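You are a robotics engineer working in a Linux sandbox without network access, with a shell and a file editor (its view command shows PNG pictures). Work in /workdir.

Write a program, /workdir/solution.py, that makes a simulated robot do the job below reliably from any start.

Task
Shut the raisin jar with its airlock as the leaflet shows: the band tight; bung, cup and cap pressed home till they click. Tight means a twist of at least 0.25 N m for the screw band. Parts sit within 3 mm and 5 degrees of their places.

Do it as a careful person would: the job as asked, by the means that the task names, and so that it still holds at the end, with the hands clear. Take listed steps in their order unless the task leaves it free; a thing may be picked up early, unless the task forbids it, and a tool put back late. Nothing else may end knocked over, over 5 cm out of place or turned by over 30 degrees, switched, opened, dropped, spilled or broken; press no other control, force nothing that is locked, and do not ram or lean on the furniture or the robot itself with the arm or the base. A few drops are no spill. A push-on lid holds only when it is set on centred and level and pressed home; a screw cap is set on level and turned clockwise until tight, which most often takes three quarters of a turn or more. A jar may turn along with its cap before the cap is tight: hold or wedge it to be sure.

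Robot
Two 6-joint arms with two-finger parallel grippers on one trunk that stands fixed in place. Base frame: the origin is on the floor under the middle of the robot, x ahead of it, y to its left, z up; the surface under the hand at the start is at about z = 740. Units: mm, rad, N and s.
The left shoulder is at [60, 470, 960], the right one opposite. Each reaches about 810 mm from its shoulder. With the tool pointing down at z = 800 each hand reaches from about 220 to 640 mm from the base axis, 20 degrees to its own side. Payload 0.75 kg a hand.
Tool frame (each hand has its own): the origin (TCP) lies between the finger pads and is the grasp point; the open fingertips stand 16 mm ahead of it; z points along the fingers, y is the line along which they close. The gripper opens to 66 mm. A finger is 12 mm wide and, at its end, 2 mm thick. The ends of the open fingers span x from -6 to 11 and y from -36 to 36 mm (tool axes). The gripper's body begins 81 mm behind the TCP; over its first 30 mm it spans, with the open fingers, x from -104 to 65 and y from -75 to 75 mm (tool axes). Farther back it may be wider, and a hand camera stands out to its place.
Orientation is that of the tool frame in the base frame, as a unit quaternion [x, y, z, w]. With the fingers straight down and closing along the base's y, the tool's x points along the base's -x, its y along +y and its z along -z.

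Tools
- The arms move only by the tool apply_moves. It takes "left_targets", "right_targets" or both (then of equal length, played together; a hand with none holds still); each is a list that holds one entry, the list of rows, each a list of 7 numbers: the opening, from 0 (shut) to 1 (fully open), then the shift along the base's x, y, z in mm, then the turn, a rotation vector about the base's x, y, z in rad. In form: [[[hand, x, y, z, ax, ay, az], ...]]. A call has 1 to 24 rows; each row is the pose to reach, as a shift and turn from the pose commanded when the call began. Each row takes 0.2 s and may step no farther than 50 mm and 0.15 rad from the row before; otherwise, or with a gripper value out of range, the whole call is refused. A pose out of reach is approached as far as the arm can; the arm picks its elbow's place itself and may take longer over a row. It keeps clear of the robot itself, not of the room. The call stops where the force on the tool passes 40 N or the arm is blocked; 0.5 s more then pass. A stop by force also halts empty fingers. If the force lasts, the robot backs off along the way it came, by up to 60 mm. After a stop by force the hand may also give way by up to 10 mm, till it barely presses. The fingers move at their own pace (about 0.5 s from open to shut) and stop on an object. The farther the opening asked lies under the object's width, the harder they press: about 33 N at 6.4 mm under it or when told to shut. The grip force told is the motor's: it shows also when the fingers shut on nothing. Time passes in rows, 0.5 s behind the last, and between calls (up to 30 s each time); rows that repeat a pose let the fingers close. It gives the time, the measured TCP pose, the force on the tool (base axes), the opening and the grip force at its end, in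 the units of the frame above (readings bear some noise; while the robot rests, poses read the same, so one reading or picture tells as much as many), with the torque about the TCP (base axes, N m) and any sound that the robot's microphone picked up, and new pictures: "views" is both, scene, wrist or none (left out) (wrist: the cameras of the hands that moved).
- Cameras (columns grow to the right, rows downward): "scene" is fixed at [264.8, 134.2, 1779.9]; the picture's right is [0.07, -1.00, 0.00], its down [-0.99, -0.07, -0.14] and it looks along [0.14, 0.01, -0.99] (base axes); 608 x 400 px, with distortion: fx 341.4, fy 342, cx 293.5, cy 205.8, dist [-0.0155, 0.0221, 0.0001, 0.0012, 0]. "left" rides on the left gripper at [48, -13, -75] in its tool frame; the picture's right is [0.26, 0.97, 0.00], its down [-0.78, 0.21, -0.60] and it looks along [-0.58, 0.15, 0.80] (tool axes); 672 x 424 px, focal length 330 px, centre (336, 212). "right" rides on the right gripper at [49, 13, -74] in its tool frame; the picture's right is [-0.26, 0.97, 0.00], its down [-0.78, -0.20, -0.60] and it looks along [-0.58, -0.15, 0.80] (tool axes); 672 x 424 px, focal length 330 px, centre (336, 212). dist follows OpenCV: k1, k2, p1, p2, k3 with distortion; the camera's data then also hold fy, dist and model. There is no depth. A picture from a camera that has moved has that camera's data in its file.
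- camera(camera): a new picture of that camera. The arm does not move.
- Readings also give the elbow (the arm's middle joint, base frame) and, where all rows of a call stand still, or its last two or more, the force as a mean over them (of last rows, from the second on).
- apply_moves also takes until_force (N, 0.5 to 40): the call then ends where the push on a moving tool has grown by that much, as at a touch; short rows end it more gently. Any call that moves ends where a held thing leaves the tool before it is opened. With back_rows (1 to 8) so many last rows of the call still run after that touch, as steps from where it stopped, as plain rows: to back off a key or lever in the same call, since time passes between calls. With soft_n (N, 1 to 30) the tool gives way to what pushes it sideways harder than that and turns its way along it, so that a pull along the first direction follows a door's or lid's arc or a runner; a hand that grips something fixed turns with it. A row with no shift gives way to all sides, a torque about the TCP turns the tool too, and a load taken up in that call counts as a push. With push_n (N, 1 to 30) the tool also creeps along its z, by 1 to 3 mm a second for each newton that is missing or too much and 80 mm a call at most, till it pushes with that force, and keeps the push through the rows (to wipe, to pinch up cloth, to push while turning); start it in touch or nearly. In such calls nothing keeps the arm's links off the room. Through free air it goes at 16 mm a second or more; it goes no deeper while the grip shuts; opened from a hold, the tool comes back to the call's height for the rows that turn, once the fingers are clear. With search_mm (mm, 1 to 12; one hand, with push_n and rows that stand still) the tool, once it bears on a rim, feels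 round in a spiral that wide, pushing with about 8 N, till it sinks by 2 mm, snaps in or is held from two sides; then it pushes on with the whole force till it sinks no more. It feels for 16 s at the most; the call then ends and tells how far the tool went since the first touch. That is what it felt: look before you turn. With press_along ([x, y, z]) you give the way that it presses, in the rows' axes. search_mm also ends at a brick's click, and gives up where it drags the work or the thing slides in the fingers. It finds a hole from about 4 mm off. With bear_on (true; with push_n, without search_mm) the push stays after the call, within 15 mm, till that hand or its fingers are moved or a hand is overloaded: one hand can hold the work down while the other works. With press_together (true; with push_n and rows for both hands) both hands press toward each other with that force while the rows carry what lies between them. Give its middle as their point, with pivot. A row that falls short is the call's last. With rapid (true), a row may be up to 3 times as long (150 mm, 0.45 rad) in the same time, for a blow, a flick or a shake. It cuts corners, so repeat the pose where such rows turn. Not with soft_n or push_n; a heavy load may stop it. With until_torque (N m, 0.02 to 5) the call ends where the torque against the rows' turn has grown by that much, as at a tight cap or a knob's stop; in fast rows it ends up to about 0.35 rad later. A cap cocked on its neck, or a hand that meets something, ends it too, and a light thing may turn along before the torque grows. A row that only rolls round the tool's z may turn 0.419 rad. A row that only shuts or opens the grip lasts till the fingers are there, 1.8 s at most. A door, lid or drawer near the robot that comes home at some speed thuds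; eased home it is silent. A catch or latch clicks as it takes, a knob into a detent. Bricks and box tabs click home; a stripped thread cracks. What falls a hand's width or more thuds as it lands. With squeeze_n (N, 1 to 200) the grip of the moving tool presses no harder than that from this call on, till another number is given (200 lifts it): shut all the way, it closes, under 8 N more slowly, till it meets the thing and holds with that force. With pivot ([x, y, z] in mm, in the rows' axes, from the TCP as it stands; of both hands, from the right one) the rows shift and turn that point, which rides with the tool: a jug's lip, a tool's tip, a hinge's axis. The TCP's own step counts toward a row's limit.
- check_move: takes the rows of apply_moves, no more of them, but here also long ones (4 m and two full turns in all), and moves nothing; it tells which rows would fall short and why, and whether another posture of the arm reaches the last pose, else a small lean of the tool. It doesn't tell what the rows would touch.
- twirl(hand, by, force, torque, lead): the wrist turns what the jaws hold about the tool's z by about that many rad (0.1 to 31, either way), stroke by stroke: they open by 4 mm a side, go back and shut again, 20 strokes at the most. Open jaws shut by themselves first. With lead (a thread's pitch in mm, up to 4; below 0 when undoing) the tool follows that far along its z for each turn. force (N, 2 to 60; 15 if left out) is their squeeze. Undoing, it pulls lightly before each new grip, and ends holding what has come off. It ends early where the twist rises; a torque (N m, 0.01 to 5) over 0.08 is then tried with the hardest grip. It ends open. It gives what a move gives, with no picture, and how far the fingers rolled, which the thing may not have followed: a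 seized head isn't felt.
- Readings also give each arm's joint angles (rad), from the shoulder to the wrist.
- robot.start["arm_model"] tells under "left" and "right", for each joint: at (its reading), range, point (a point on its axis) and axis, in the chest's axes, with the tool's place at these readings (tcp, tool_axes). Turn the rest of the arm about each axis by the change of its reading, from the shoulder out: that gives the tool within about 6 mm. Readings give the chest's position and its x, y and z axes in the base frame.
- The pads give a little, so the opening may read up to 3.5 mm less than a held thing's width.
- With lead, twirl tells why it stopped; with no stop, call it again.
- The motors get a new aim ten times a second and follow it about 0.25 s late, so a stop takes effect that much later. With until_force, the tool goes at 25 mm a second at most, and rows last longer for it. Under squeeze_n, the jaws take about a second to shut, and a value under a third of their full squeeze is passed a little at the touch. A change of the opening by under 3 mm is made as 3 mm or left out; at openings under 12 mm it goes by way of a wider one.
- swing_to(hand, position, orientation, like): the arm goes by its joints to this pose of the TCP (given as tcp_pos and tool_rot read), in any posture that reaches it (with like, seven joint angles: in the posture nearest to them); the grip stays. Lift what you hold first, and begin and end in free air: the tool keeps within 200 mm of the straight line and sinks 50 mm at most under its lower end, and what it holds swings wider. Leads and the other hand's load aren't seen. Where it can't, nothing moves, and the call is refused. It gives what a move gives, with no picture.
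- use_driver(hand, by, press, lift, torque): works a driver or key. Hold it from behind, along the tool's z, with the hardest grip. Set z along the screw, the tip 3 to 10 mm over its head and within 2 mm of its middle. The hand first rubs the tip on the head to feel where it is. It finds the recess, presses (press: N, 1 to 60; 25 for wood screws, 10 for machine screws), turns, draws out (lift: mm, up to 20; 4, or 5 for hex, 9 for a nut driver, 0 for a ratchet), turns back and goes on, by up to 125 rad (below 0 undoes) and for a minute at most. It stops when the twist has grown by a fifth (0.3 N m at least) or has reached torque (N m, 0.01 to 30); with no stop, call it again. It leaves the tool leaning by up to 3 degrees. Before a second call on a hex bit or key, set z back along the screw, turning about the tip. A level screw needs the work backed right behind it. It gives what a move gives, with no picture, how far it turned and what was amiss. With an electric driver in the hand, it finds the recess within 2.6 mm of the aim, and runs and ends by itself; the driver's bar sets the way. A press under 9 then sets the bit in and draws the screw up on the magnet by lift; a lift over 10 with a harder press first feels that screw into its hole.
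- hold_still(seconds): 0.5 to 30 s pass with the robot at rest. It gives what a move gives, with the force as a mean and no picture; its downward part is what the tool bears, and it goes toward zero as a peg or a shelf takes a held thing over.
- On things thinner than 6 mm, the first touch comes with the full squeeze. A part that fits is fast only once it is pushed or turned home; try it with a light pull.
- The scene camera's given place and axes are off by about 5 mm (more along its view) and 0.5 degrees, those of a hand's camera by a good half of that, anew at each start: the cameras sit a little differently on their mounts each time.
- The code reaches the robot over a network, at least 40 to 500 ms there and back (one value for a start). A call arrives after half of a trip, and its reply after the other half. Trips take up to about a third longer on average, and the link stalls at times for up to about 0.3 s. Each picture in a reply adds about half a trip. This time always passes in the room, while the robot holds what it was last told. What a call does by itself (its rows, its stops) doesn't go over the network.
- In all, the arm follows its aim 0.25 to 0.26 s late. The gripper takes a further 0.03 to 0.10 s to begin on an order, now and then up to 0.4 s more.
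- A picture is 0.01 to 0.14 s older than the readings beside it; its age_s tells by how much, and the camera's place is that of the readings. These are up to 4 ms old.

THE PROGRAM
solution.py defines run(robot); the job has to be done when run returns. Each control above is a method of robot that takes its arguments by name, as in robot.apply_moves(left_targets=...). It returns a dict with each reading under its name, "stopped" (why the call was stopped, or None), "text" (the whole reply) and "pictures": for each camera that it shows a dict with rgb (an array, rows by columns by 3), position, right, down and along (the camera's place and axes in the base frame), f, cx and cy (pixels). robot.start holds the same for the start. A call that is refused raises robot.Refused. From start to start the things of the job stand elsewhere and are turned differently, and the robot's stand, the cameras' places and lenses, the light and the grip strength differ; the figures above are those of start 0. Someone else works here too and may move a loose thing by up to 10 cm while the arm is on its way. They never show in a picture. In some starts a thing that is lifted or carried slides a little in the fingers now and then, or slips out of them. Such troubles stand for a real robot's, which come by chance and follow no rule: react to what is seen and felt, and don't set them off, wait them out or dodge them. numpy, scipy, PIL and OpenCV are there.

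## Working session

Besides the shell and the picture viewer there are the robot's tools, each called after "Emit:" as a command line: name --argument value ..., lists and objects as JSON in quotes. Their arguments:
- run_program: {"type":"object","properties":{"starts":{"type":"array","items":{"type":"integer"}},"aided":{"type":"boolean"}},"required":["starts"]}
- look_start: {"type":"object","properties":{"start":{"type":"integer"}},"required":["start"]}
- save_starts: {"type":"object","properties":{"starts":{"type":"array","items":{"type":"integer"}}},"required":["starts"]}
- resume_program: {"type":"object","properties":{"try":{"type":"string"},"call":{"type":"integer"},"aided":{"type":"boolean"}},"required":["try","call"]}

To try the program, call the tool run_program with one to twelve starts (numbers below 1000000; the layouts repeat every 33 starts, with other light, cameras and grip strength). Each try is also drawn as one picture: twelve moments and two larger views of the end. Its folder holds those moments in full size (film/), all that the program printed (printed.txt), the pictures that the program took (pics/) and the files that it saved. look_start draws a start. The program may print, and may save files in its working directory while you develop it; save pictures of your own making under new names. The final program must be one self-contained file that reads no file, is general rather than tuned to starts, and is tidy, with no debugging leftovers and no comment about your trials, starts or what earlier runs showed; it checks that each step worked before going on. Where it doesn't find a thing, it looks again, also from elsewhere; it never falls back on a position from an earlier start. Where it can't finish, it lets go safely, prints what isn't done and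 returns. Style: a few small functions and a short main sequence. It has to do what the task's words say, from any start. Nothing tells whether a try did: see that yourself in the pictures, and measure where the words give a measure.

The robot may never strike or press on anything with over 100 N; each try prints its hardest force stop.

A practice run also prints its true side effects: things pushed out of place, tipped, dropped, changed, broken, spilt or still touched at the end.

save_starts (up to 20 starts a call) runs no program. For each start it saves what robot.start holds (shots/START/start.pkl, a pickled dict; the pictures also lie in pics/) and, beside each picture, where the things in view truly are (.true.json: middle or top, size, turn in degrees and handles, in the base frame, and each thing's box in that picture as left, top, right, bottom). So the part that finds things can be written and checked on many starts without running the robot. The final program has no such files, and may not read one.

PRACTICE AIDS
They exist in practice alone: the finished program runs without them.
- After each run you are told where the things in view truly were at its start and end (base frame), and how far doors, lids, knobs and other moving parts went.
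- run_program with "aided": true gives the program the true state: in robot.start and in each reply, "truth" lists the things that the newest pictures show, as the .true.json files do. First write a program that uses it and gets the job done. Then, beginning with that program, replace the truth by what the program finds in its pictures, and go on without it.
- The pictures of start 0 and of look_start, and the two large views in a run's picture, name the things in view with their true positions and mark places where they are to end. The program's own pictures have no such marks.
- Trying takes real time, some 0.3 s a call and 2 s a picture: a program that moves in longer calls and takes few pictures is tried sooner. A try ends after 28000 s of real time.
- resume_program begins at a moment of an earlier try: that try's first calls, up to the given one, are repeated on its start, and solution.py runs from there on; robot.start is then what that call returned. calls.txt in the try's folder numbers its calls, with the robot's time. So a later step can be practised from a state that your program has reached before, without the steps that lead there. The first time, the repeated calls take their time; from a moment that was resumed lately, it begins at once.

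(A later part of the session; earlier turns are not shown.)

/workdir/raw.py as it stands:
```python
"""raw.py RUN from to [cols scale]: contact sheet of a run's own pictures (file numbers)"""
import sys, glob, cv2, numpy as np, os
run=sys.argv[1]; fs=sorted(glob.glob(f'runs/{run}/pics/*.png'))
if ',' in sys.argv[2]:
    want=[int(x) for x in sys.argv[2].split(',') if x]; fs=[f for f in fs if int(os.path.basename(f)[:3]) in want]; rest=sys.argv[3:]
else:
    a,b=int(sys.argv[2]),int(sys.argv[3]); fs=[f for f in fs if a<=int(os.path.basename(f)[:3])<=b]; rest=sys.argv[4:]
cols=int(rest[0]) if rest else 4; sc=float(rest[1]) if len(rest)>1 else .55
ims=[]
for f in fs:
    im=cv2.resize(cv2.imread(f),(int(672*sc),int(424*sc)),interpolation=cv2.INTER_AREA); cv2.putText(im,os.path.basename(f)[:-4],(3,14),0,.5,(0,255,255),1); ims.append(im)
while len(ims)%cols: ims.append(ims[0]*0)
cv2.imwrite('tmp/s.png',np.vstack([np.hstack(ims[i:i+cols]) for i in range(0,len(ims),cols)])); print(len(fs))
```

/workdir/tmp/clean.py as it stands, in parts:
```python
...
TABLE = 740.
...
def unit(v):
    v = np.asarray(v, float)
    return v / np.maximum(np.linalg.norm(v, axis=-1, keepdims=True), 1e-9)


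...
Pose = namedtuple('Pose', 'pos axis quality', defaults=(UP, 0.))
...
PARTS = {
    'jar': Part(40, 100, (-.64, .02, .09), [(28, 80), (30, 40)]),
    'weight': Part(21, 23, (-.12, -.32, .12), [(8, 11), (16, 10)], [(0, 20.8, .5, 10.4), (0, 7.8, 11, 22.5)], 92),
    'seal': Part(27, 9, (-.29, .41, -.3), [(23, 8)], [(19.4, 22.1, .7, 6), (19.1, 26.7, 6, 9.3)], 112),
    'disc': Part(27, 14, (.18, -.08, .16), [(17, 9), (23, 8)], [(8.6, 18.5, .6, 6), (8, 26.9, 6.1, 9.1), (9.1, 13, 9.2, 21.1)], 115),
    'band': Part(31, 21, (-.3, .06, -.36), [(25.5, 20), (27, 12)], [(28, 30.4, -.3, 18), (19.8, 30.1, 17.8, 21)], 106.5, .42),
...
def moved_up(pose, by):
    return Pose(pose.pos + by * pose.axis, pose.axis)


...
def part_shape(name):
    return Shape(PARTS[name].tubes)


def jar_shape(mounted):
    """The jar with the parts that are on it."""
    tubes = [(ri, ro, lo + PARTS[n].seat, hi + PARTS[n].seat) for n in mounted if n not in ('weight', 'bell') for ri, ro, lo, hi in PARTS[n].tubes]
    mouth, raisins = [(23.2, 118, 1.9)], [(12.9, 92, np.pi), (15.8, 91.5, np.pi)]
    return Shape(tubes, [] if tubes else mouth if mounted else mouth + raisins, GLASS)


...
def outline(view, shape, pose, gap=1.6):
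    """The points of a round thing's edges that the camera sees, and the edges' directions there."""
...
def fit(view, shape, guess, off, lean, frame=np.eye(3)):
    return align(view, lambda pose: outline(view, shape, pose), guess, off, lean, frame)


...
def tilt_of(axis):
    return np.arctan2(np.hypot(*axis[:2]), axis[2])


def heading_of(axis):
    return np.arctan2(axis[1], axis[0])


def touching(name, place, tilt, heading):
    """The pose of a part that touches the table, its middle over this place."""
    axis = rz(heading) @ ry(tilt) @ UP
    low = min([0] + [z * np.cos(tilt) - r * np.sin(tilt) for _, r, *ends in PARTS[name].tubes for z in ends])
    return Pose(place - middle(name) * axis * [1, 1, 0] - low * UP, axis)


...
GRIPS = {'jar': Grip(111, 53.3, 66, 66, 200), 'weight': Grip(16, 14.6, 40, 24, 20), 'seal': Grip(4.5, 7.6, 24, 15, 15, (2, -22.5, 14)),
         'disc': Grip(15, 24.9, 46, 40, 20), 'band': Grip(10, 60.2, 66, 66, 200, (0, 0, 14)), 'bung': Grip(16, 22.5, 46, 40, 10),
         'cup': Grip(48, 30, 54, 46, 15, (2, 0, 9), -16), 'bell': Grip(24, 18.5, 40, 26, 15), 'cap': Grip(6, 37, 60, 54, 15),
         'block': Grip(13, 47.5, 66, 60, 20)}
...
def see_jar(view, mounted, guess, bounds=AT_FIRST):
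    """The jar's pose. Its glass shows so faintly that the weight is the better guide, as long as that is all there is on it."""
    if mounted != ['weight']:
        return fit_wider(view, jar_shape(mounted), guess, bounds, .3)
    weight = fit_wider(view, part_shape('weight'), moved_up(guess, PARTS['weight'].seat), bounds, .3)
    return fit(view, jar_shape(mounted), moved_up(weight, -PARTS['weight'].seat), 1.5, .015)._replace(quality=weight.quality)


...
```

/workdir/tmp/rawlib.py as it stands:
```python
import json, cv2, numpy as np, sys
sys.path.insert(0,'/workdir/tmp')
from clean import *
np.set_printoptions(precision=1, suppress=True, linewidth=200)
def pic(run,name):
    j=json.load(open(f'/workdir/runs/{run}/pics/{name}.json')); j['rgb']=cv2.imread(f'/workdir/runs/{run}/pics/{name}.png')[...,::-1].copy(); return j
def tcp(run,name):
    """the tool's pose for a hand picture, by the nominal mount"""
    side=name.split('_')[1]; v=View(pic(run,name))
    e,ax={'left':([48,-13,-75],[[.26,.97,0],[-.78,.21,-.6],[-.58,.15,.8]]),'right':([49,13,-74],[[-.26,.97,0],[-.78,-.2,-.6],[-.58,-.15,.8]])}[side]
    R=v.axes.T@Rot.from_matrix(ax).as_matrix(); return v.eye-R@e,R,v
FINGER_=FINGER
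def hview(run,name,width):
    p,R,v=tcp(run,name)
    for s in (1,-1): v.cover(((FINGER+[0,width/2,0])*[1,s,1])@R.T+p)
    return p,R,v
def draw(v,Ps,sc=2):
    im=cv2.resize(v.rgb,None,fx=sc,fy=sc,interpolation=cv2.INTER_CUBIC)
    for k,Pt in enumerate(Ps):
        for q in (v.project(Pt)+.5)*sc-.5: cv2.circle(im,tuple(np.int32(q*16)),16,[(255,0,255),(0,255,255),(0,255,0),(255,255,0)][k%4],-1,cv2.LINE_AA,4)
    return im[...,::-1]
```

View /workdir/tmp/s.png

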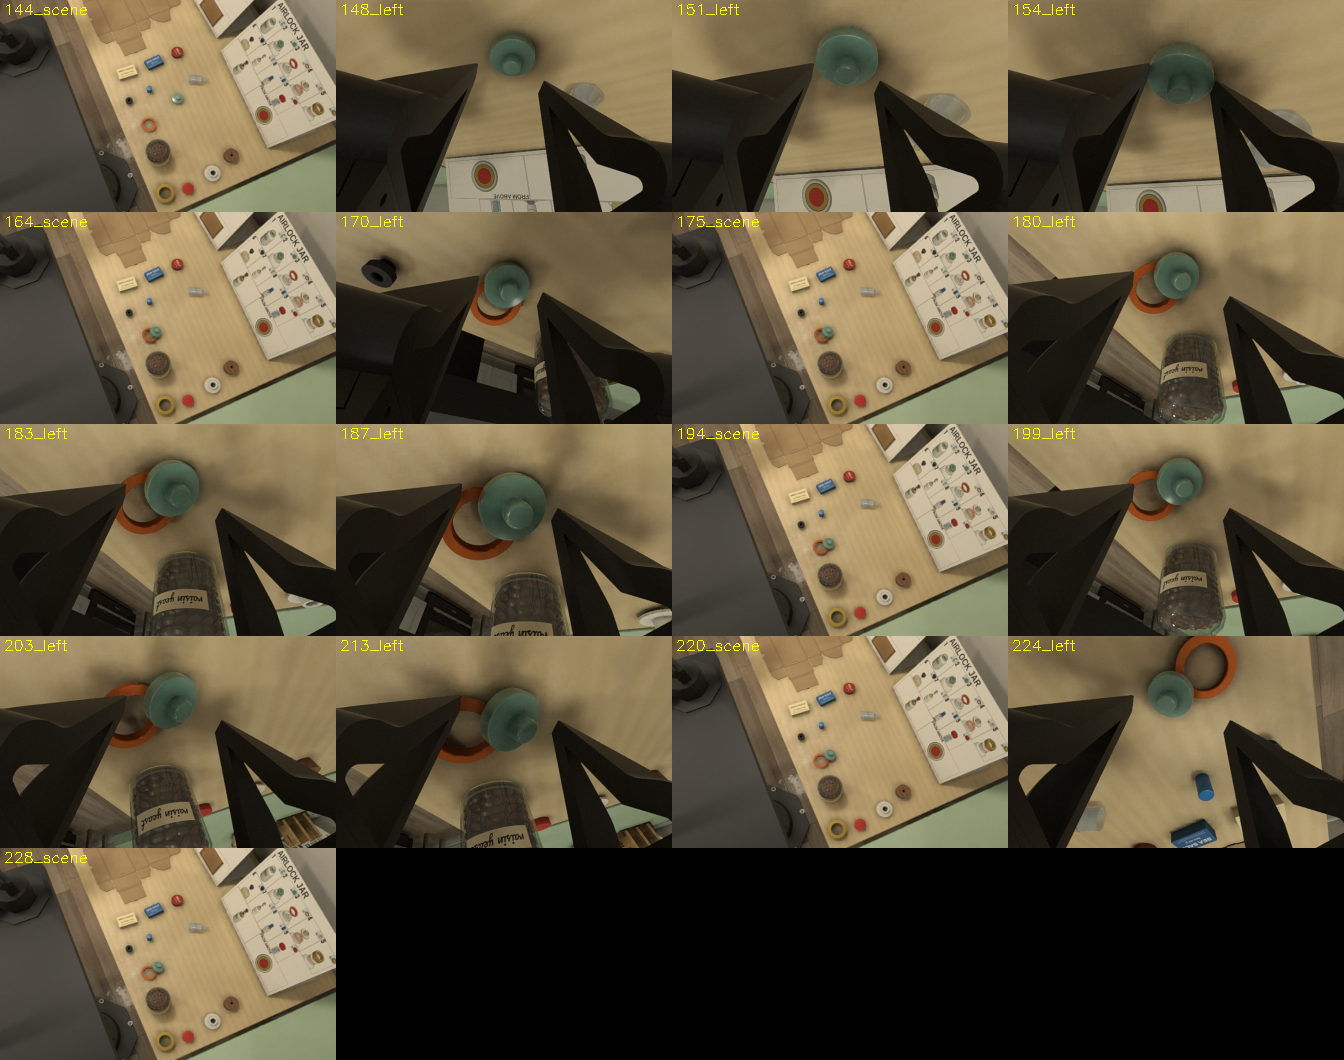

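```bash
cd /workdir && cat > tmp/lean1.py <<'E'
from rawlib import *
import time
run='048_start1019'
for nm,w in (('170_left',40),('180_left',60),('199_left',60),('224_left',60)):
    p,R,v=hview(run,nm,w)
    place=np.array([398,62,TABLE]) if nm<'220' else np.array([411,64,TABLE])
    out=[]
    t=time.time()
    for tilt,n in ((0,1),(.19,8),(.38,12),(np.pi/2,24),(np.radians(138),24),(np.pi,1)):
        best=[]
        for h in np.arange(n)*2*np.pi/n:
            q=fit(v,part_shape('weight'),touching('weight',place,tilt,h),(13,13,6),[.055,.055,.06])
            best.append(((q.quality-.05)*len(outline(v,part_shape('weight'),q)[0]),q))
        s,q=max(best,key=lambda b:b[0])
        print(nm,'tilt %.2f'%tilt,'score %.0f q %.2f'%(s,q.quality),q.pos,'tilt %.0f head %.0f'%(np.degrees(tilt_of(q.axis)),np.degrees(heading_of(q.axis))),'%.0fs'%(time.time()-t))
E
cd tmp && python3 lean1.py; cat ../harness.py
```

```text
170_left tilt 0.00 score 27 q 0.20 [407.   48.9 739.8] tilt 0 head -39 1s
170_left tilt 0.19 score 33 q 0.23 [404.8  52.  741.3] tilt 11 head -45 5s
170_left tilt 0.38 score 69 q 0.44 [403.8  50.6 747.8] tilt 22 head 0 12s
170_left tilt 1.57 score 28 q 0.21 [377.3  51.4 761.5] tilt 90 head 15 30s
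170_left tilt 2.41 score 43 q 0.42 [409.   53.4 757. ] tilt 138 head -135 50s
170_left tilt 3.14 score 16 q 0.17 [413.4  52.8 764. ] tilt 180 head -101 50s
180_left tilt 0.00 score 27 q 0.20 [406.8  50.3 744.2] tilt 0 head 99 1s
180_left tilt 0.19 score 46 q 0.32 [407.3  50.9 745. ] tilt 11 head 45 6s
180_left tilt 0.38 score 80 q 0.50 [405.7  50.9 747.6] tilt 23 head -1 15s
180_left tilt 1.57 score 33 q 0.27 [373.   68.9 763.9] tilt 89 head -61 35s
180_left tilt 2.41 score 42 q 0.40 [409.6  55.6 759.8] tilt 138 head -105 58s
180_left tilt 3.14 score 27 q 0.26 [408.6  52.3 762.5] tilt 180 head -79 59s
199_left tilt 0.00 score 25 q 0.19 [410.6  50.5 742.4] tilt 0 head -8 1s
199_left tilt 0.19 score 49 q 0.33 [411.1  51.6 744.7] tilt 11 head 45 5s
199_left tilt 0.38 score 62 q 0.40 [409.5  51.3 746.1] tilt 20 head -1 14s
199_left tilt 1.57 score 28 q 0.21 [381.7  59.8 762.3] tilt 91 head 120 32s
199_left tilt 2.41 score 43 q 0.40 [413.3  55.8 757.5] tilt 138 head -105 54s
199_left tilt 3.14 score 25 q 0.25 [412.2  52.3 760.2] tilt 180 head 3 55s
224_left tilt 0.00 score 39 q 0.28 [412.6  55.  741.1] tilt 1 head -83 1s
224_left tilt 0.19 score 48 q 0.33 [411.3  55.9 743.3] tilt 10 head -45 5s
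224_left tilt 0.38 score 58 q 0.38 [411.   55.2 745.6] tilt 21 head 3 14s
224_left tilt 1.57 score 26 q 0.22 [390.7  48.4 761.5] tilt 90 head 46 33s
224_left tilt 2.41 score 32 q 0.30 [410.9  52.1 760.6] tilt 138 head 30 56s
224_left tilt 3.14 score 31 q 0.31 [412.6  54.8 761.1] tilt 180 head 63 57s
"""dev only: records every call, replays a record, logs the solution's functions"""
import pickle, os, sys, time, traceback, numpy as np, cv2
from vis import NAME
np.set_printoptions(precision=1, suppress=True, linewidth=220)
class Done(BaseException): pass
def pack(r):
    r = dict(r); r['pictures'] = {k: dict(p, rgb=cv2.imencode('.png', p['rgb'], [cv2.IMWRITE_PNG_COMPRESSION, 1])[1]) for k, p in (r.get('pictures') or {}).items()}; return r
def unpack(r):
    r = dict(r); r['pictures'] = {k: dict(p, rgb=cv2.imdecode(p['rgb'], 1)) for k, p in r['pictures'].items()}; return r
def load(path):
    out = []
    with open(path, 'rb') as f:
        while True:
            try: out.append(pickle.load(f))
            except Exception: return out
class Proxy:
    def __init__(s, robot, tape=None, upto=0, strict=True):
        s.robot, s.n, s.tape, s.upto, s.T, s.strict = robot, 0, tape, upto, {}, strict
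        s.Refused = robot.Refused if robot else type('Refused', (Exception,), {})
        s.start = unpack(tape[0][2]) if tape else robot.start
        s.resumed = robot and not tape and 'left' not in (s.start.get('pictures') or {})
        if s.resumed:
            pics = {k: robot.camera(camera=k) for k in ('left', 'right', 'scene')}; s.start = robot.hold_still(seconds=.5)
            s.start['pictures'] = {k: r['pictures'][k] for k, r in pics.items()}; s.start['truth'] = [t for r in pics.values() for t in r.get('truth') or []]
        s.fits = open('fits.pkl' if robot else '/workdir/tmp/fits.pkl', 'wb')
        s.rec = open('tape.pkl', 'wb') if robot else None; s.out = open('out.txt', 'w') if robot else open('/workdir/tmp/out.txt', 'w'); s.keep('start', {}, s.start)
    def keep(s, name, k, r):
        if s.rec: pickle.dump((name, k, pack(r)), s.rec); s.rec.flush()
        for t in r.get('truth') or []: s.T[t['name']] = t
    def say(s, *a): print(f'[{s.n}]', *a, file=s.out, flush=True)
    def tr(s, n):
        t = s.T.get(NAME[n]); return f"<{n} {t['centre'][0]:.0f},{t['centre'][1]:.0f} z{t['foot_top_z'][0]:.0f}-{t['foot_top_z'][1]:.0f} yaw{t['yaw']:.0f} tilt{t['tilt']}>" if t else ''
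    def __getattr__(s, name):
        def call(**k):
            s.n += 1
            if s.tape and s.n <= s.upto:
                if s.n >= len(s.tape): raise Done
                n0, k0, r = s.tape[s.n]; r = unpack(r)
                if n0 != name or k0.keys() != k.keys(): s.say('DIVERGED', n0, name); raise Done
                for key in k:
                    if 'targets' in key and (np.shape(k0[key]) != np.shape(k[key]) or abs(np.array(k0[key]) - k[key]).max() > .3): s.say('differs')
            elif s.robot is None: raise Done
            else: r = getattr(s.robot, name)(**k)
            s.keep(name, k, r); return r
        return call
def watch(G, P):
    say = P.say; G['VIEWS'] = []
    def wrap(owner, name, after=None, before=None):
        f = owner[name] if isinstance(owner, dict) else getattr(owner, name)
        def g(*a, **k):
            if before: before(*a, **k)
            r = f(*a, **k)
            if after: after(r, *a, **k)
            return r
        owner.__setitem__(name, g) if isinstance(owner, dict) else setattr(owner, name, g)
    def named(shape):
        for n, p in G['PARTS'].items():
            if p.tubes and list(shape.tubes) == list(p.tubes): return n
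        return 'jar'
    def fitted(r, view, shape, guess, reach, *a, **k):
        n = named(shape); top = 118 * (n == 'jar'); at = lambda p: p.pos + top * p.axis
        say(f'  fit {n} r{np.max(reach)}', at(r), 'd', at(r) - at(guess), 'ax', np.degrees(r.axis[:2]) if r.axis[2] > .9 else r.axis.round(2).tolist(), f'q{r.quality:.2f}', P.tr(n))
        new = G.get('LAST') is not view; G['LAST'] = view; png = lambda im: cv2.imencode('.png', im, [cv2.IMWRITE_PNG_COMPRESSION, 1])[1]
        pickle.dump(dict(call=P.n, name=n, who=sys._getframe(2 + (sys._getframe(2).f_code.co_name == 'fit_wider')).f_code.co_name, first=sys._getframe(2).f_locals.get('first'), caller=sys._getframe(3).f_code.co_name, shape=tuple(shape), guess=tuple(guess), args=(reach, *a), pose=tuple(r), solids=[(t, tuple(p)) for t, p in view.solids], truth=P.T.get(NAME[n]),
                         view=new and dict(rgb=png(view.rgb), open=png(view.open), eye=view.eye, axes=view.axes, f=view.f, mid=view.mid)), P.fits); P.fits.flush()
    def played(r, arm, poses, **how):
        extra = {k: v for k, v in r.items() if not k.startswith(('left', 'right', 'chest')) and k not in ('time_s', 'text', 'stopped', 'truth', 'pictures', 'stops so far')}
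        who = sys._getframe(2).f_code.co_name; who2 = sys._getframe(3).f_code.co_name
        if how or r['stopped'] or extra or who2 in ('press', 'screw', 'stroke'):
            say(f"  {who}/{who2} t{r['time_s']}", arm.pos, 'aim', arm.aim[0], 'F', r[arm.side + '_force'], 'T', r[arm.side + '_torque'], f"w{arm.width} q5 {r[arm.side + '_joint angles'][-1]:.2f}", how or '', (r['stopped'] or '')[:90], extra or '')
    def settled(r, arm, p, R, *a, **k): say("  settle err", arm.pos - p, f"{np.degrees(np.linalg.norm(G['rotvec'](arm.rot @ R.T))):.1f}deg")
    def surveyed(r, b, *a):
        say('survey', ' '.join(f"{n}:{p.quality:.2f}" + (f"({np.linalg.norm(G['centre'](n, p)[:2] - P.T[NAME[n]]['centre'][:2]):.0f})" if NAME[n] in P.T else '') for n, p in b.things.items() if n not in b.mounted), *[P.tr(n) for n in ['jar'] + b.mounted[-2:]])
    wrap(G, 'fit', fitted); wrap(G['Arm'], 'play', played); wrap(G['Arm'], 'settle', settled); wrap(G['Bench'], 'survey', surveyed)
    wrap(G['Hand'], 'calibrate', lambda r, h: say('calibrate', h.side, r, h.askew))
    wrap(G, 'pick', None, lambda b, n, g: say('PICK', n, g.grip.height, g.hand.side, 'q', np.round(G['ik'](g.hand.side, G['grip_at'](g.hand, g.grip, b.things[n], g.rot), g.rot), 2).tolist(), f'tilt {np.degrees(np.arccos(-g.rot[2, 2])):.0f} yz {np.degrees(g.rot[2, 1]):.0f} skew {np.degrees(g.rot[:, 1] @ b.things[n].axis):.0f}'))
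    wrap(G, 'jar_site', lambda r, b: say('site', b.things['jar'].pos, '->', r[0], r[1] and r[1].hand.side, r[2]))
    def both(r, b, h, j, *a):
        if a: return
        pose, jar = r; n = h.held[0]; d = G['between'](jar.axis, G['UP']) @ (pose.pos + (G['PARTS'][n].tubes[-1][3] / 2) * pose.axis - jar.pos); t, tj = P.T.get(NAME[n]), P.T.get(NAME['jar'])
        e = np.array(t['centre']) - tj['centre'] + [0, 0, 59] if t and tj else d * np.nan
        say(f'  BOTH {n} rel', d, 'true', e, 'err', G['rz'](-G['bearing'](h.side, h.pos)) @ (d - e), f"tilt {np.degrees(np.linalg.norm(np.cross(pose.axis, jar.axis))):.1f}/{t and t['tilt']} q {pose.quality:.2f} {jar.quality:.2f} z {h.pos[2]:.1f}")
    wrap(G, 'see_both', both)
    wrap(G['Arm'], 'advance', lambda r, h, by, *a: say(f'  ADV {sys._getframe(2).f_code.co_name} by', by, f'left {r:.1f}', 'at', h.pos))
    wrap(G, 'pick', lambda r, b, n, g: say('  held', g.hand.held[1].pos, np.degrees(g.hand.held[1].axis), g.hand.width))
    for f in ('insert', 'beside', 'screw', 'set_aside', 'press', 'let_go', 'stroke', 'true_up', 'press_home', 'see_seated', 'look_around', 'reseat'):
        if f in G: wrap(G, f, lambda r, *a, f=f, **k: f in ('press', 'screw', 'stroke') and say(f, '->', a[0].clicked if f == 'press' else r), lambda *a, f=f, **k: say(f.upper(), *[x for x in a if isinstance(x, str)]))
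    def preload(r, b, robot):
        jar = np.array(P.T[NAME['jar']]['centre']); on = [n for n in ('weight', 'seal', 'disc', 'band', 'bung', 'cup', 'bell', 'cap') if NAME[n] not in P.T or P.T[NAME[n]]['centre'][2] > 825]
        b.mounted = on; b.things['jar'] = G['Pose'](np.r_[jar[:2], 740])
        for n in on[:len(on) - int(os.path.exists('/workdir/tmp/back') and open('/workdir/tmp/back').read())]: del G['FINISH'][n]
        say('PRELOAD', on)
    if P.resumed or 'left_joint angles' in P.start and P.start['time_s'] > 20: wrap(G['Bench'], '__init__', preload)
    wrap(G['Hand'], 'learn', lambda r, h, seen, known, along, *a: say(f'  LEARN {sys._getframe(2).f_code.co_name} post', (lambda e: np.r_[seen.pos + along * seen.axis - e.pos - along * e.axis, np.degrees(seen.axis - e.axis)[:2]])(h.expect(known)), 'bias', np.degrees(h.bias[:6]), h.bias[6:]))
    def shown(r, v, n, pose):
        ri, ro, _, top = G['PARTS'][n].tubes[-1]; px = v.project(pose.pos + G['circle']((ri + ro) / 2, top) @ G['between'](G['UP'], pose.axis).T); o = v.at(v.open, px) > 0
        say(f'  shows {n} {r}', np.median(v.at(v.tints, px)[o], 0).round(2).tolist(), f"like{G['likeness'](v.at(v.tints, px), G['PARTS'][n].colour, .6, 1.7)[o].mean():.2f}")
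    wrap(G, 'shows', shown)
    def looked(r, b, n, *a): say(f'  DOWN {n} tilt {np.degrees(np.linalg.norm(np.cross(r[0].axis, b.screwer.up))):.1f} q{r[0].quality:.2f} z{r[0].pos[2] - b.screwer.expect(b.things["jar"]).pos[2]:.1f}', P.tr(n), P.tr('jar'))
    if 'look_down' in G: wrap(G, 'look_down', looked)
    wrap(G['Hand'], 'look', lambda r, h, *a, **k: sys._getframe(2).f_code.co_name == 'true_up' and say('  SHUT', P.tr(sys._getframe(2).f_locals['name']), P.tr('jar')))
    G['FINISH'].update({n: G[f.__name__] for n, f in G['FINISH'].items()})
    init = G['Setback'].__init__
    G['Setback'].__init__ = lambda s, why: (say('SETBACK', why), Exception.__init__(s, why))[1]
def drive(G, main, robot, resume=None):
    P = Proxy(robot, load(f'/workdir/runs/{resume[0]}/tape.pkl'), resume[1]) if resume else Proxy(robot)
    watch(G, P)
    try: main(P)
    except Done: pass
    except Exception: P.say(traceback.format_exc()); print(traceback.format_exc()[-600:])
    P.say('END', *[P.tr(n) for n in NAME]); return P
```

```bash
cd /workdir && ls runs/048_start1023/pics/*.png | xargs -n1 basename | sed 's/.png//' | tr '\n' ' '
```

```text
000_left 000_right 000_scene 002_left 004_right 006_scene 007_scene 012_left 014_left 018_left 040_scene 041_scene 047_left 050_left 053_left 057_left 064_left 068_left 073_left 078_left 083_left 102_scene 108_left 110_left 114_left 117_left 123_left 128_left 130_left 132_left 142_left 148_scene 154_left 157_scene 161_left 165_left 168_left 174_left 176_left 178_left 180_left 183_left 188_left 194_scene 199_left 200_left 203_left 208_left 220_left 223_scene 228_left 230_left 233_left 236_left 241_left 243_left 247_left 250_left 254_left 259_left 263_left 268_left 272_left 275_left 277_left 280_left 285_left 287_left 292_left 295_left 298_left 301_left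 318_scene 323_left 325_left 327_left 330_left 336_left 338_left 341_left 345_left 347_left 352_left 356_left 361_scene 366_left 368_left 373_left 385_left 388_scene 393_left 395_left 401_left 407_left 410_left 417_left 421_left 423_left 433_left 441_scene 446_left 448_left 450_left 455_left 475_left 477_left 479_left 486_left 502_left 504_left 510_left 520_left 522_left 524_left 529_left 539_scene 544_left 546_left 549_left 552_left 557_left 559_left 564_left 566_left 568_left 574_left 579_scene 584_left 587_left 590_left 601_scene 606_left 609_left 612_left 623_scene 628_left 630_left 632_left 644_scene 649_left 651_left 653_left 664_left 681_scene 686_left 689_left 691_left 695_left 700_left 702_left 704_left 707_left 709_left 711_left 720_left 726_scene 729_left 731_left 734_left 736_left 741_right 743_right 746_right 748_right 755_left 760_left 762_left 773_scene 776_left 778_left 781_left 783_left 788_right 790_right 793_right 795_right 802_left 805_left 808_left 814_left 816_left 818_left 820_left 822_left 828_left 833_scene 838_left 841_scene 846_left 848_left 851_left 856_left 860_left 862_left 873_scene 876_left 878_left 881_left 883_left 888_right 890_right 893_right 895_right 902_left 905_left 908_left 910_left 
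```

View /workdir/runs/048_start1023/film.png

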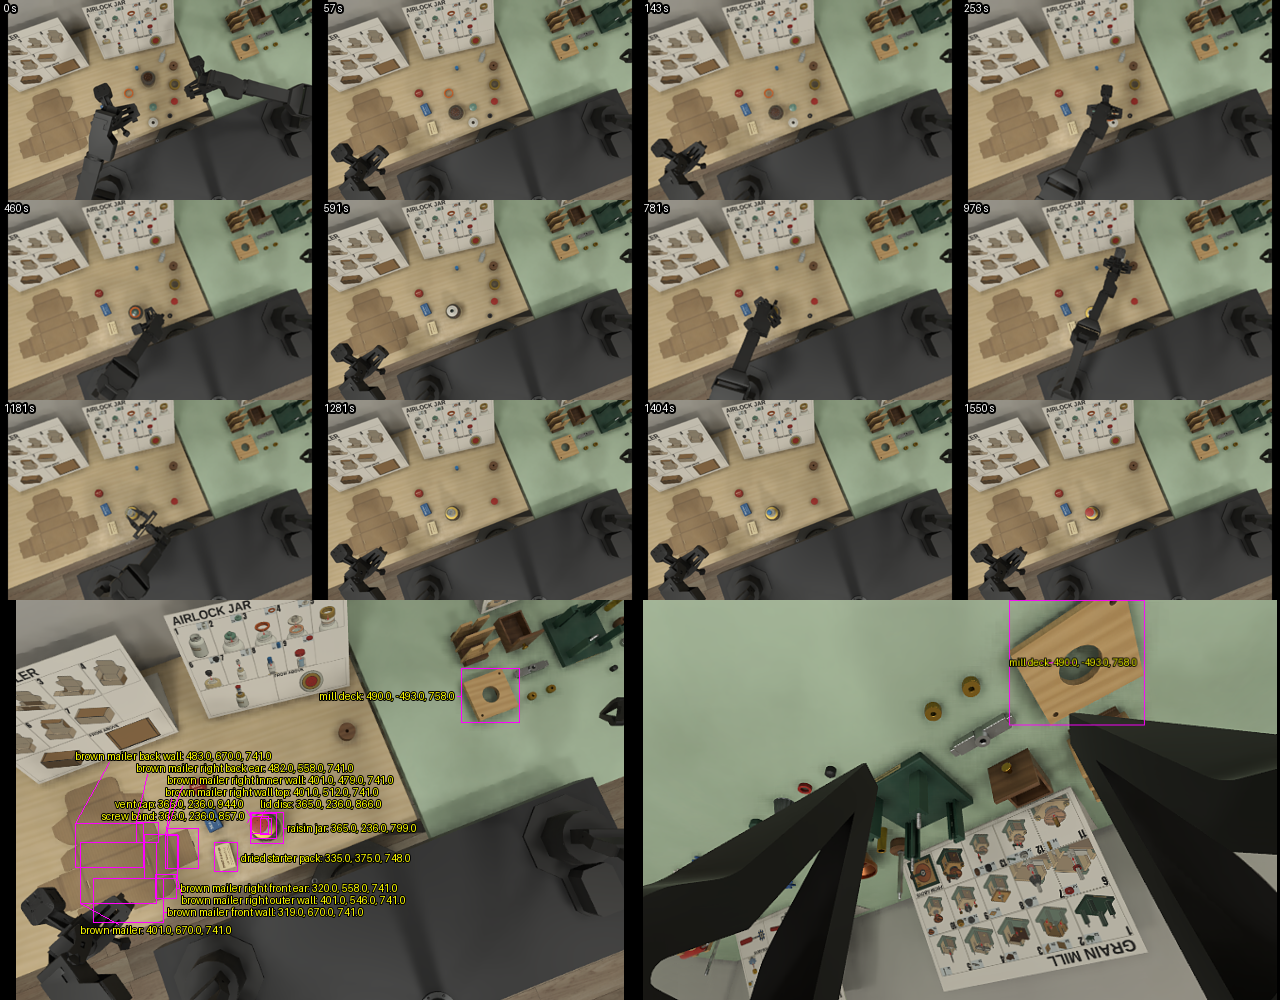

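```bash
cd /workdir && python3 raw.py 048_start1023 64,68,73,78,83,117,123,128,130,132,142,174,176,178,180,183,188,199,200,203 4 .5 && cp tmp/s.png tmp/s1.png && python3 raw.py 048_start1023 579 712 5 .4
```

```text
20
28
```

View /workdir/tmp/s1.png

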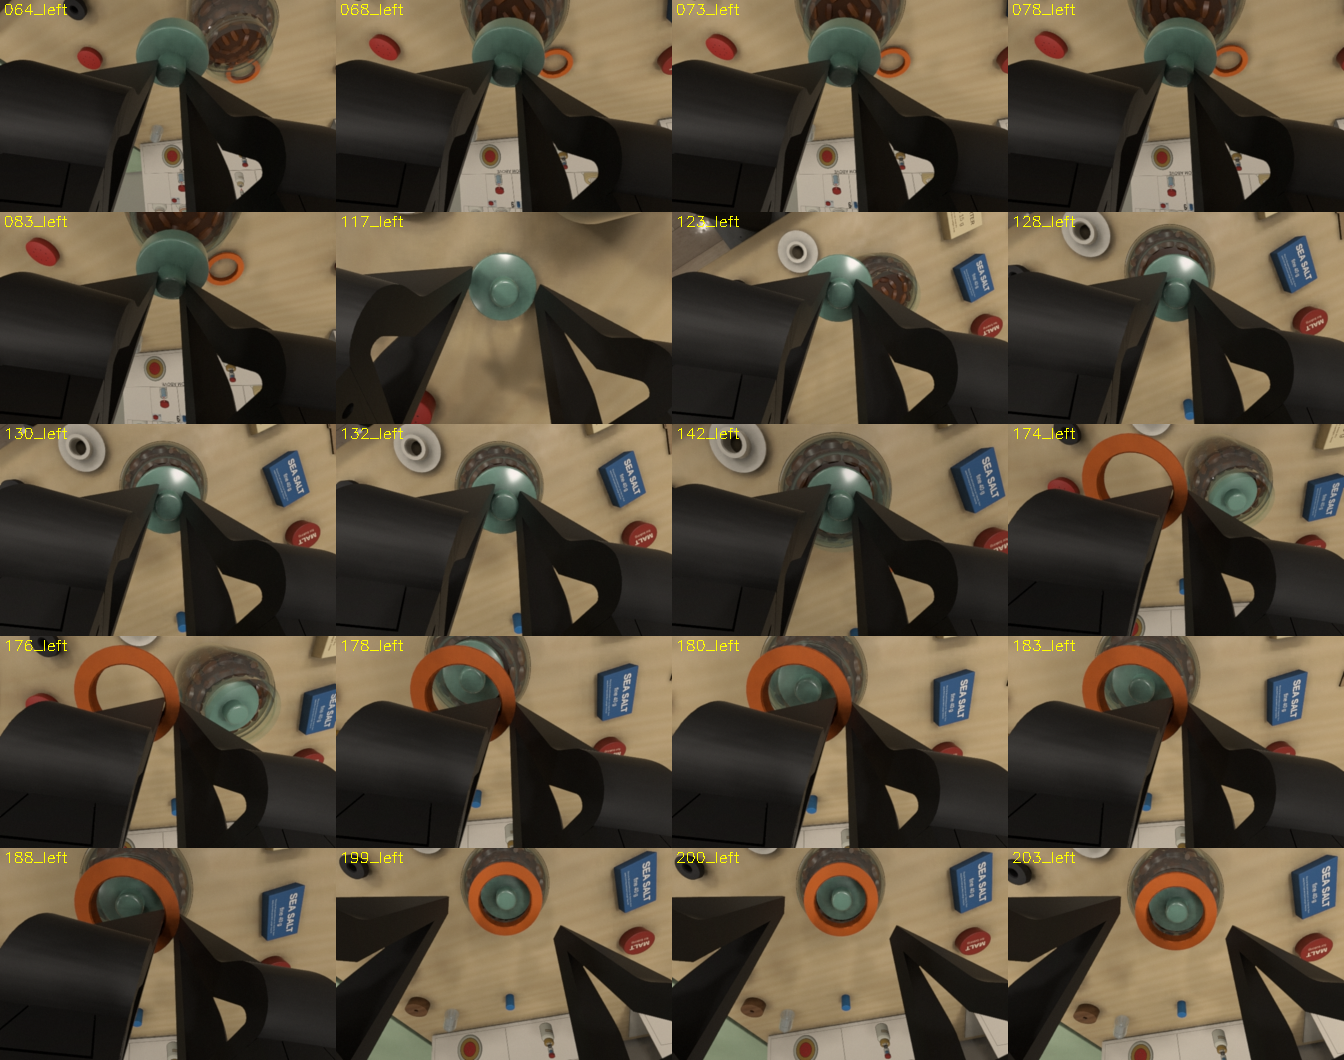

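View /workdir/tmp/s.png

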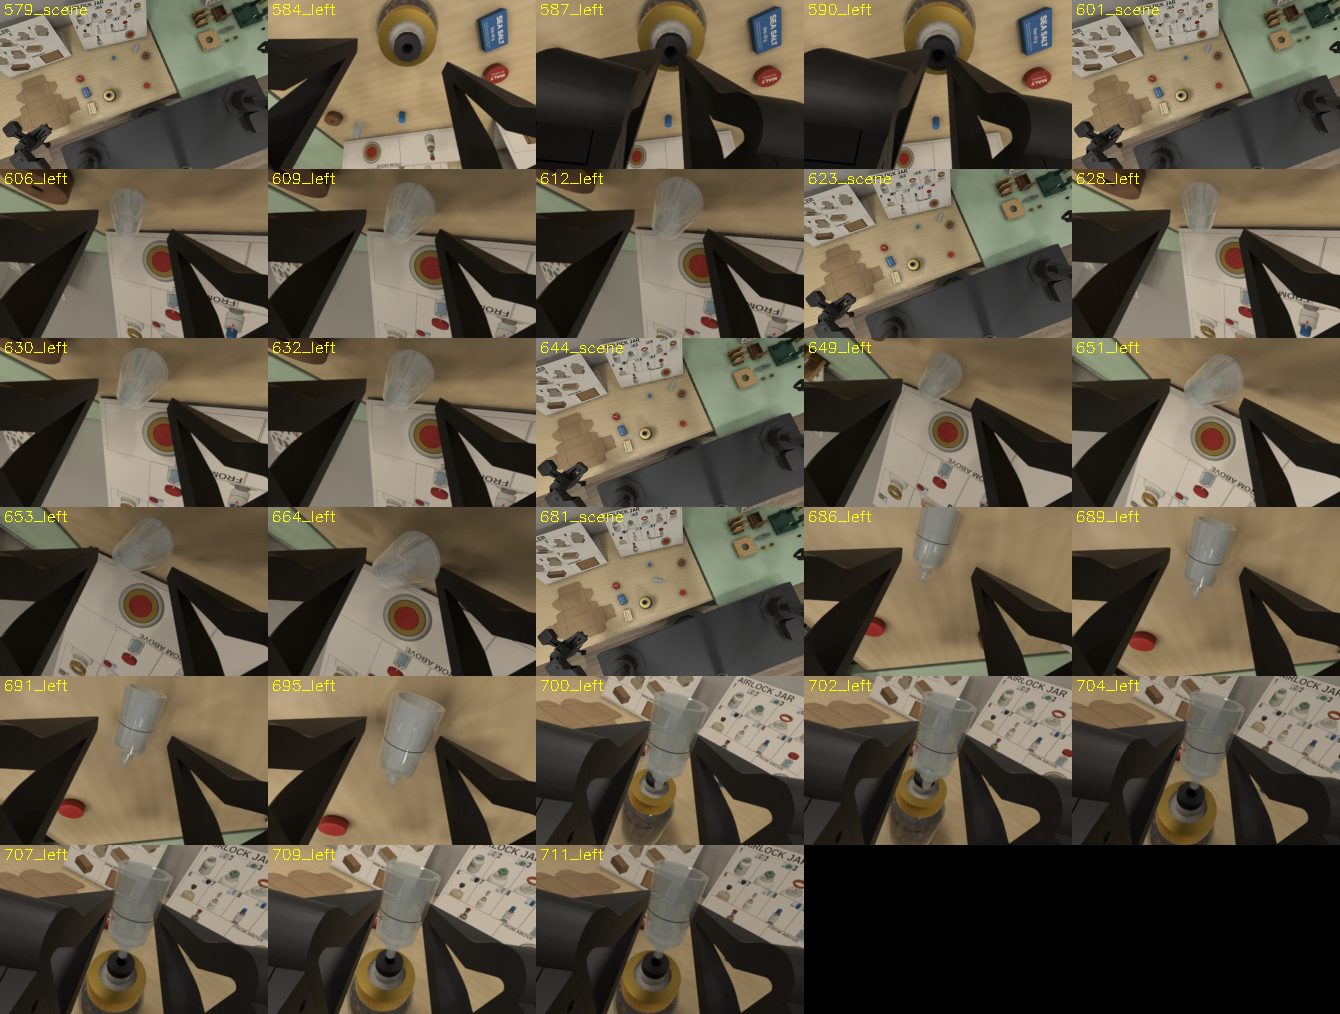

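```bash
cd /workdir && python3 raw.py 048_start1023 228 357 6 .33
```

```text
34
```

View /workdir/tmp/s.png

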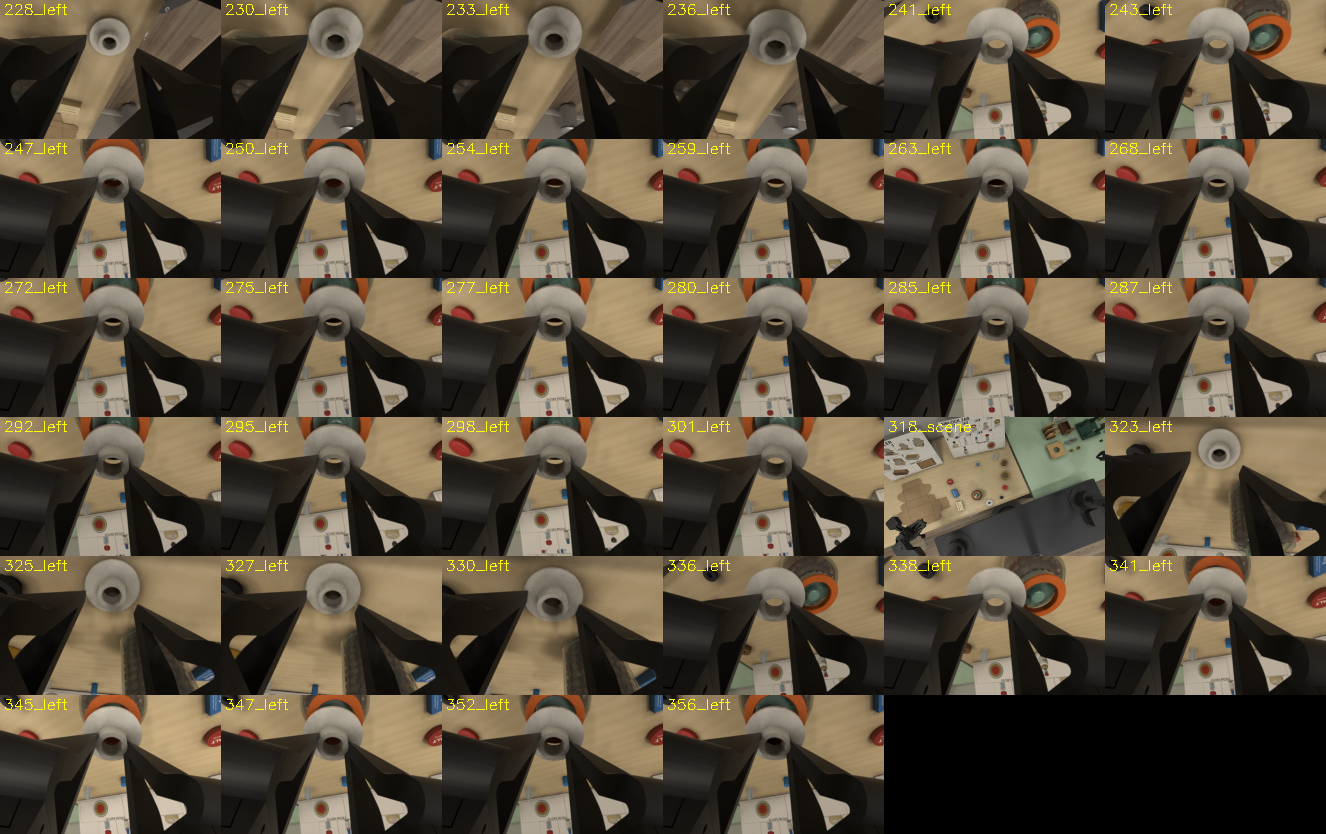

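```bash
cd /workdir && cat > tmp/d1.py <<'E'
from rawlib import *
run='048_start1023'
def loc(nm,name,w):
    p,R,v=hview(run,nm,w)
    g=GRIPS[name]; best=None
    for t in (-.6,-.45,-.3,-.15,0,.15,.3):
        ax=R@np.array([np.sin(t),0,-np.cos(t)])
        q=fit(v,part_shape(name),Pose(p+R@np.array([2,0,14])-g.height*ax,ax),(7,7,7),[.05,.05,.05])
        if best is None or q.quality>best.quality: best=q
    print(nm,'tcp',p,'tool tilt %.0f'%np.degrees(tilt_of(-R[:,2])),'head %.0f'%np.degrees(heading_of(-R[:,0])),'local',R.T@(best.pos-p),np.degrees(R.T@best.axis)[:2],'world tilt %.0f'%np.degrees(tilt_of(best.axis)),'q%.2f'%best.quality)
for nm,n,w in (('057_left','weight',40),('064_left','weight',15),('117_left','weight',40),('123_left','weight',15),('236_left','disc',46),('241_left','disc',25),('247_left','disc',25),('330_left','disc',46),('336_left','disc',25),('356_left','disc',25)): loc(nm,n,w)
E
cd tmp && python3 d1.py
```

```text
057_left tcp [363.9 126.  769.6] tool tilt 18 head 90 local [16.  -1.5 27.4] [-16.3  -0.4] world tilt 1 q0.31
064_left tcp [323.1 182.  913.9] tool tilt 16 head -48 local [15.9 -1.3 26.5] [-17.    0.4] world tilt 3 q0.33
117_left tcp [363.1 122.3 767.1] tool tilt 17 head -75 local [-0.9 -1.9 27.8] [16.6 -0.1] world tilt 3 q0.33
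123_left tcp [326.8 181.2 912.2] tool tilt 17 head -45 local [-0.6 -1.6 26.5] [17.1  0.1] world tilt 3 q0.39
236_left tcp [282.8 156.5 766.9] tool tilt 10 head 90 local [12.  -1.2 26.6] [-8.5 -0.4] world tilt 2 q0.45
241_left tcp [326.7 181.8 914.5] tool tilt 8 head -47 local [13.6 -1.4 24.8] [-9.  -0.2] world tilt 3 q0.36
247_left tcp [368.5 213.9 895.5] tool tilt 10 head -47 local [13.7 -1.6 24.7] [-9.1  0.1] world tilt 3 q0.39
330_left tcp [279.7 157.1 767.1] tool tilt 9 head -16 local [10.1 -2.5 27.2] [-8.2  0.5] world tilt 2 q0.44
336_left tcp [326.5 183.4 913.6] tool tilt 8 head -48 local [10.6 -1.6 26.7] [-8.7  0.6] world tilt 3 q0.38
356_left tcp [375.2 210.3 888.1] tool tilt 11 head -48 local [11.  -1.9 26.5] [-9.9  1.5] world tilt 3 q0.40
```

```bash
cd /workdir && cat > tmp/d2.py <<'E'
from rawlib import *
run='048_start1023'
def held(v,p,R,loc,name):
    pose=fit(v,part_shape(name),Pose(p+R@loc.pos,R@loc.axis),(4,1.6,4),(.04,.07,.025),R); v.solids=[(PARTS[name].tubes,pose)]; return pose
loc=Pose(np.array([13.6,-1.4,24.8]),unit([-.157,0,-.987])); on=['weight','seal']
ims=[]
for nm in ('241_left','243_left'):
    p,R,v=hview(run,nm,25); pose=held(v,p,R,loc,'disc')
    jar=see_jar(v,on,Pose(np.array([365,230,740.])) if nm<'242' else jar); print(nm,moved_up(jar,118).pos,np.degrees(jar.axis)[:2],'q%.2f'%jar.quality)
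anchor=jar
ims.append(draw(v,[outline(v,jar_shape(on),jar)[0]],2)[:424,340:1100])
for nm in ('247','250','254','259','263','268','272','275'):
    p,R,v=hview(run,nm+'_left',25); pose=held(v,p,R,loc,'disc')
    jar=see_jar(v,on,jar,[((8,8,6),.02)]); a=see_jar(v,on,anchor,[((8,8,6),.02)])
    print(nm,'disc',pose.pos,'chain',moved_up(jar,118).pos,'q%.2f'%jar.quality,len(outline(v,jar_shape(on),jar)[0]),'anchored',moved_up(a,118).pos,'q%.2f'%a.quality,len(outline(v,jar_shape(on),a)[0]))
    if nm<'264': ims.append(draw(v,[outline(v,jar_shape(on),jar)[0],outline(v,jar_shape(on),a)[0]],2)[:424,340:1100])
cv2.imwrite('s.png',np.vstack([np.hstack(ims[i:i+2]) for i in (0,2,4)]))
E
cd tmp && python3 d2.py
```

```text
241_left [363.  220.7 858.7] [-1.4 -1.2] q0.37
243_left [362.  220.2 858.7] [-1.3 -2. ] q0.43
247 disc [361.9 220.6 868.8] chain [366.9 216.9 857.6] q0.18 70 anchored [366.9 216.9 857.6] q0.18 70
250 disc [364.1 218.2 868. ] chain [374.8 213.2 855. ] q0.29 89 anchored [358.8 223.  857.3] q0.45 110
254 disc [368.9 215.9 865.8] chain [373.3 214.6 855.5] q0.36 67 anchored [359.3 223.4 857.6] q0.40 82
259 disc [370.3 214.6 866.1] chain [373.1 215.1 855.8] q0.30 97 anchored [359.5 223.2 857.6] q0.42 75
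263 disc [372.5 214.5 859.8] chain [372.3 215.  858. ] q0.29 108 anchored [359.5 223.1 857.3] q0.38 70
268 disc [373.7 212.5 860.1] chain [372.6 215.6 858.9] q0.25 122 anchored [359.3 223.3 857.3] q0.36 62
272 disc [373.3 212.9 860.3] chain [372.9 215.8 858.8] q0.25 124 anchored [359.4 223.2 857.4] q0.38 65
275 disc [374.1 213.9 860.4] chain [373.  215.1 859. ] q0.25 128 anchored [359.4 223.1 857.2] q0.43 63
```

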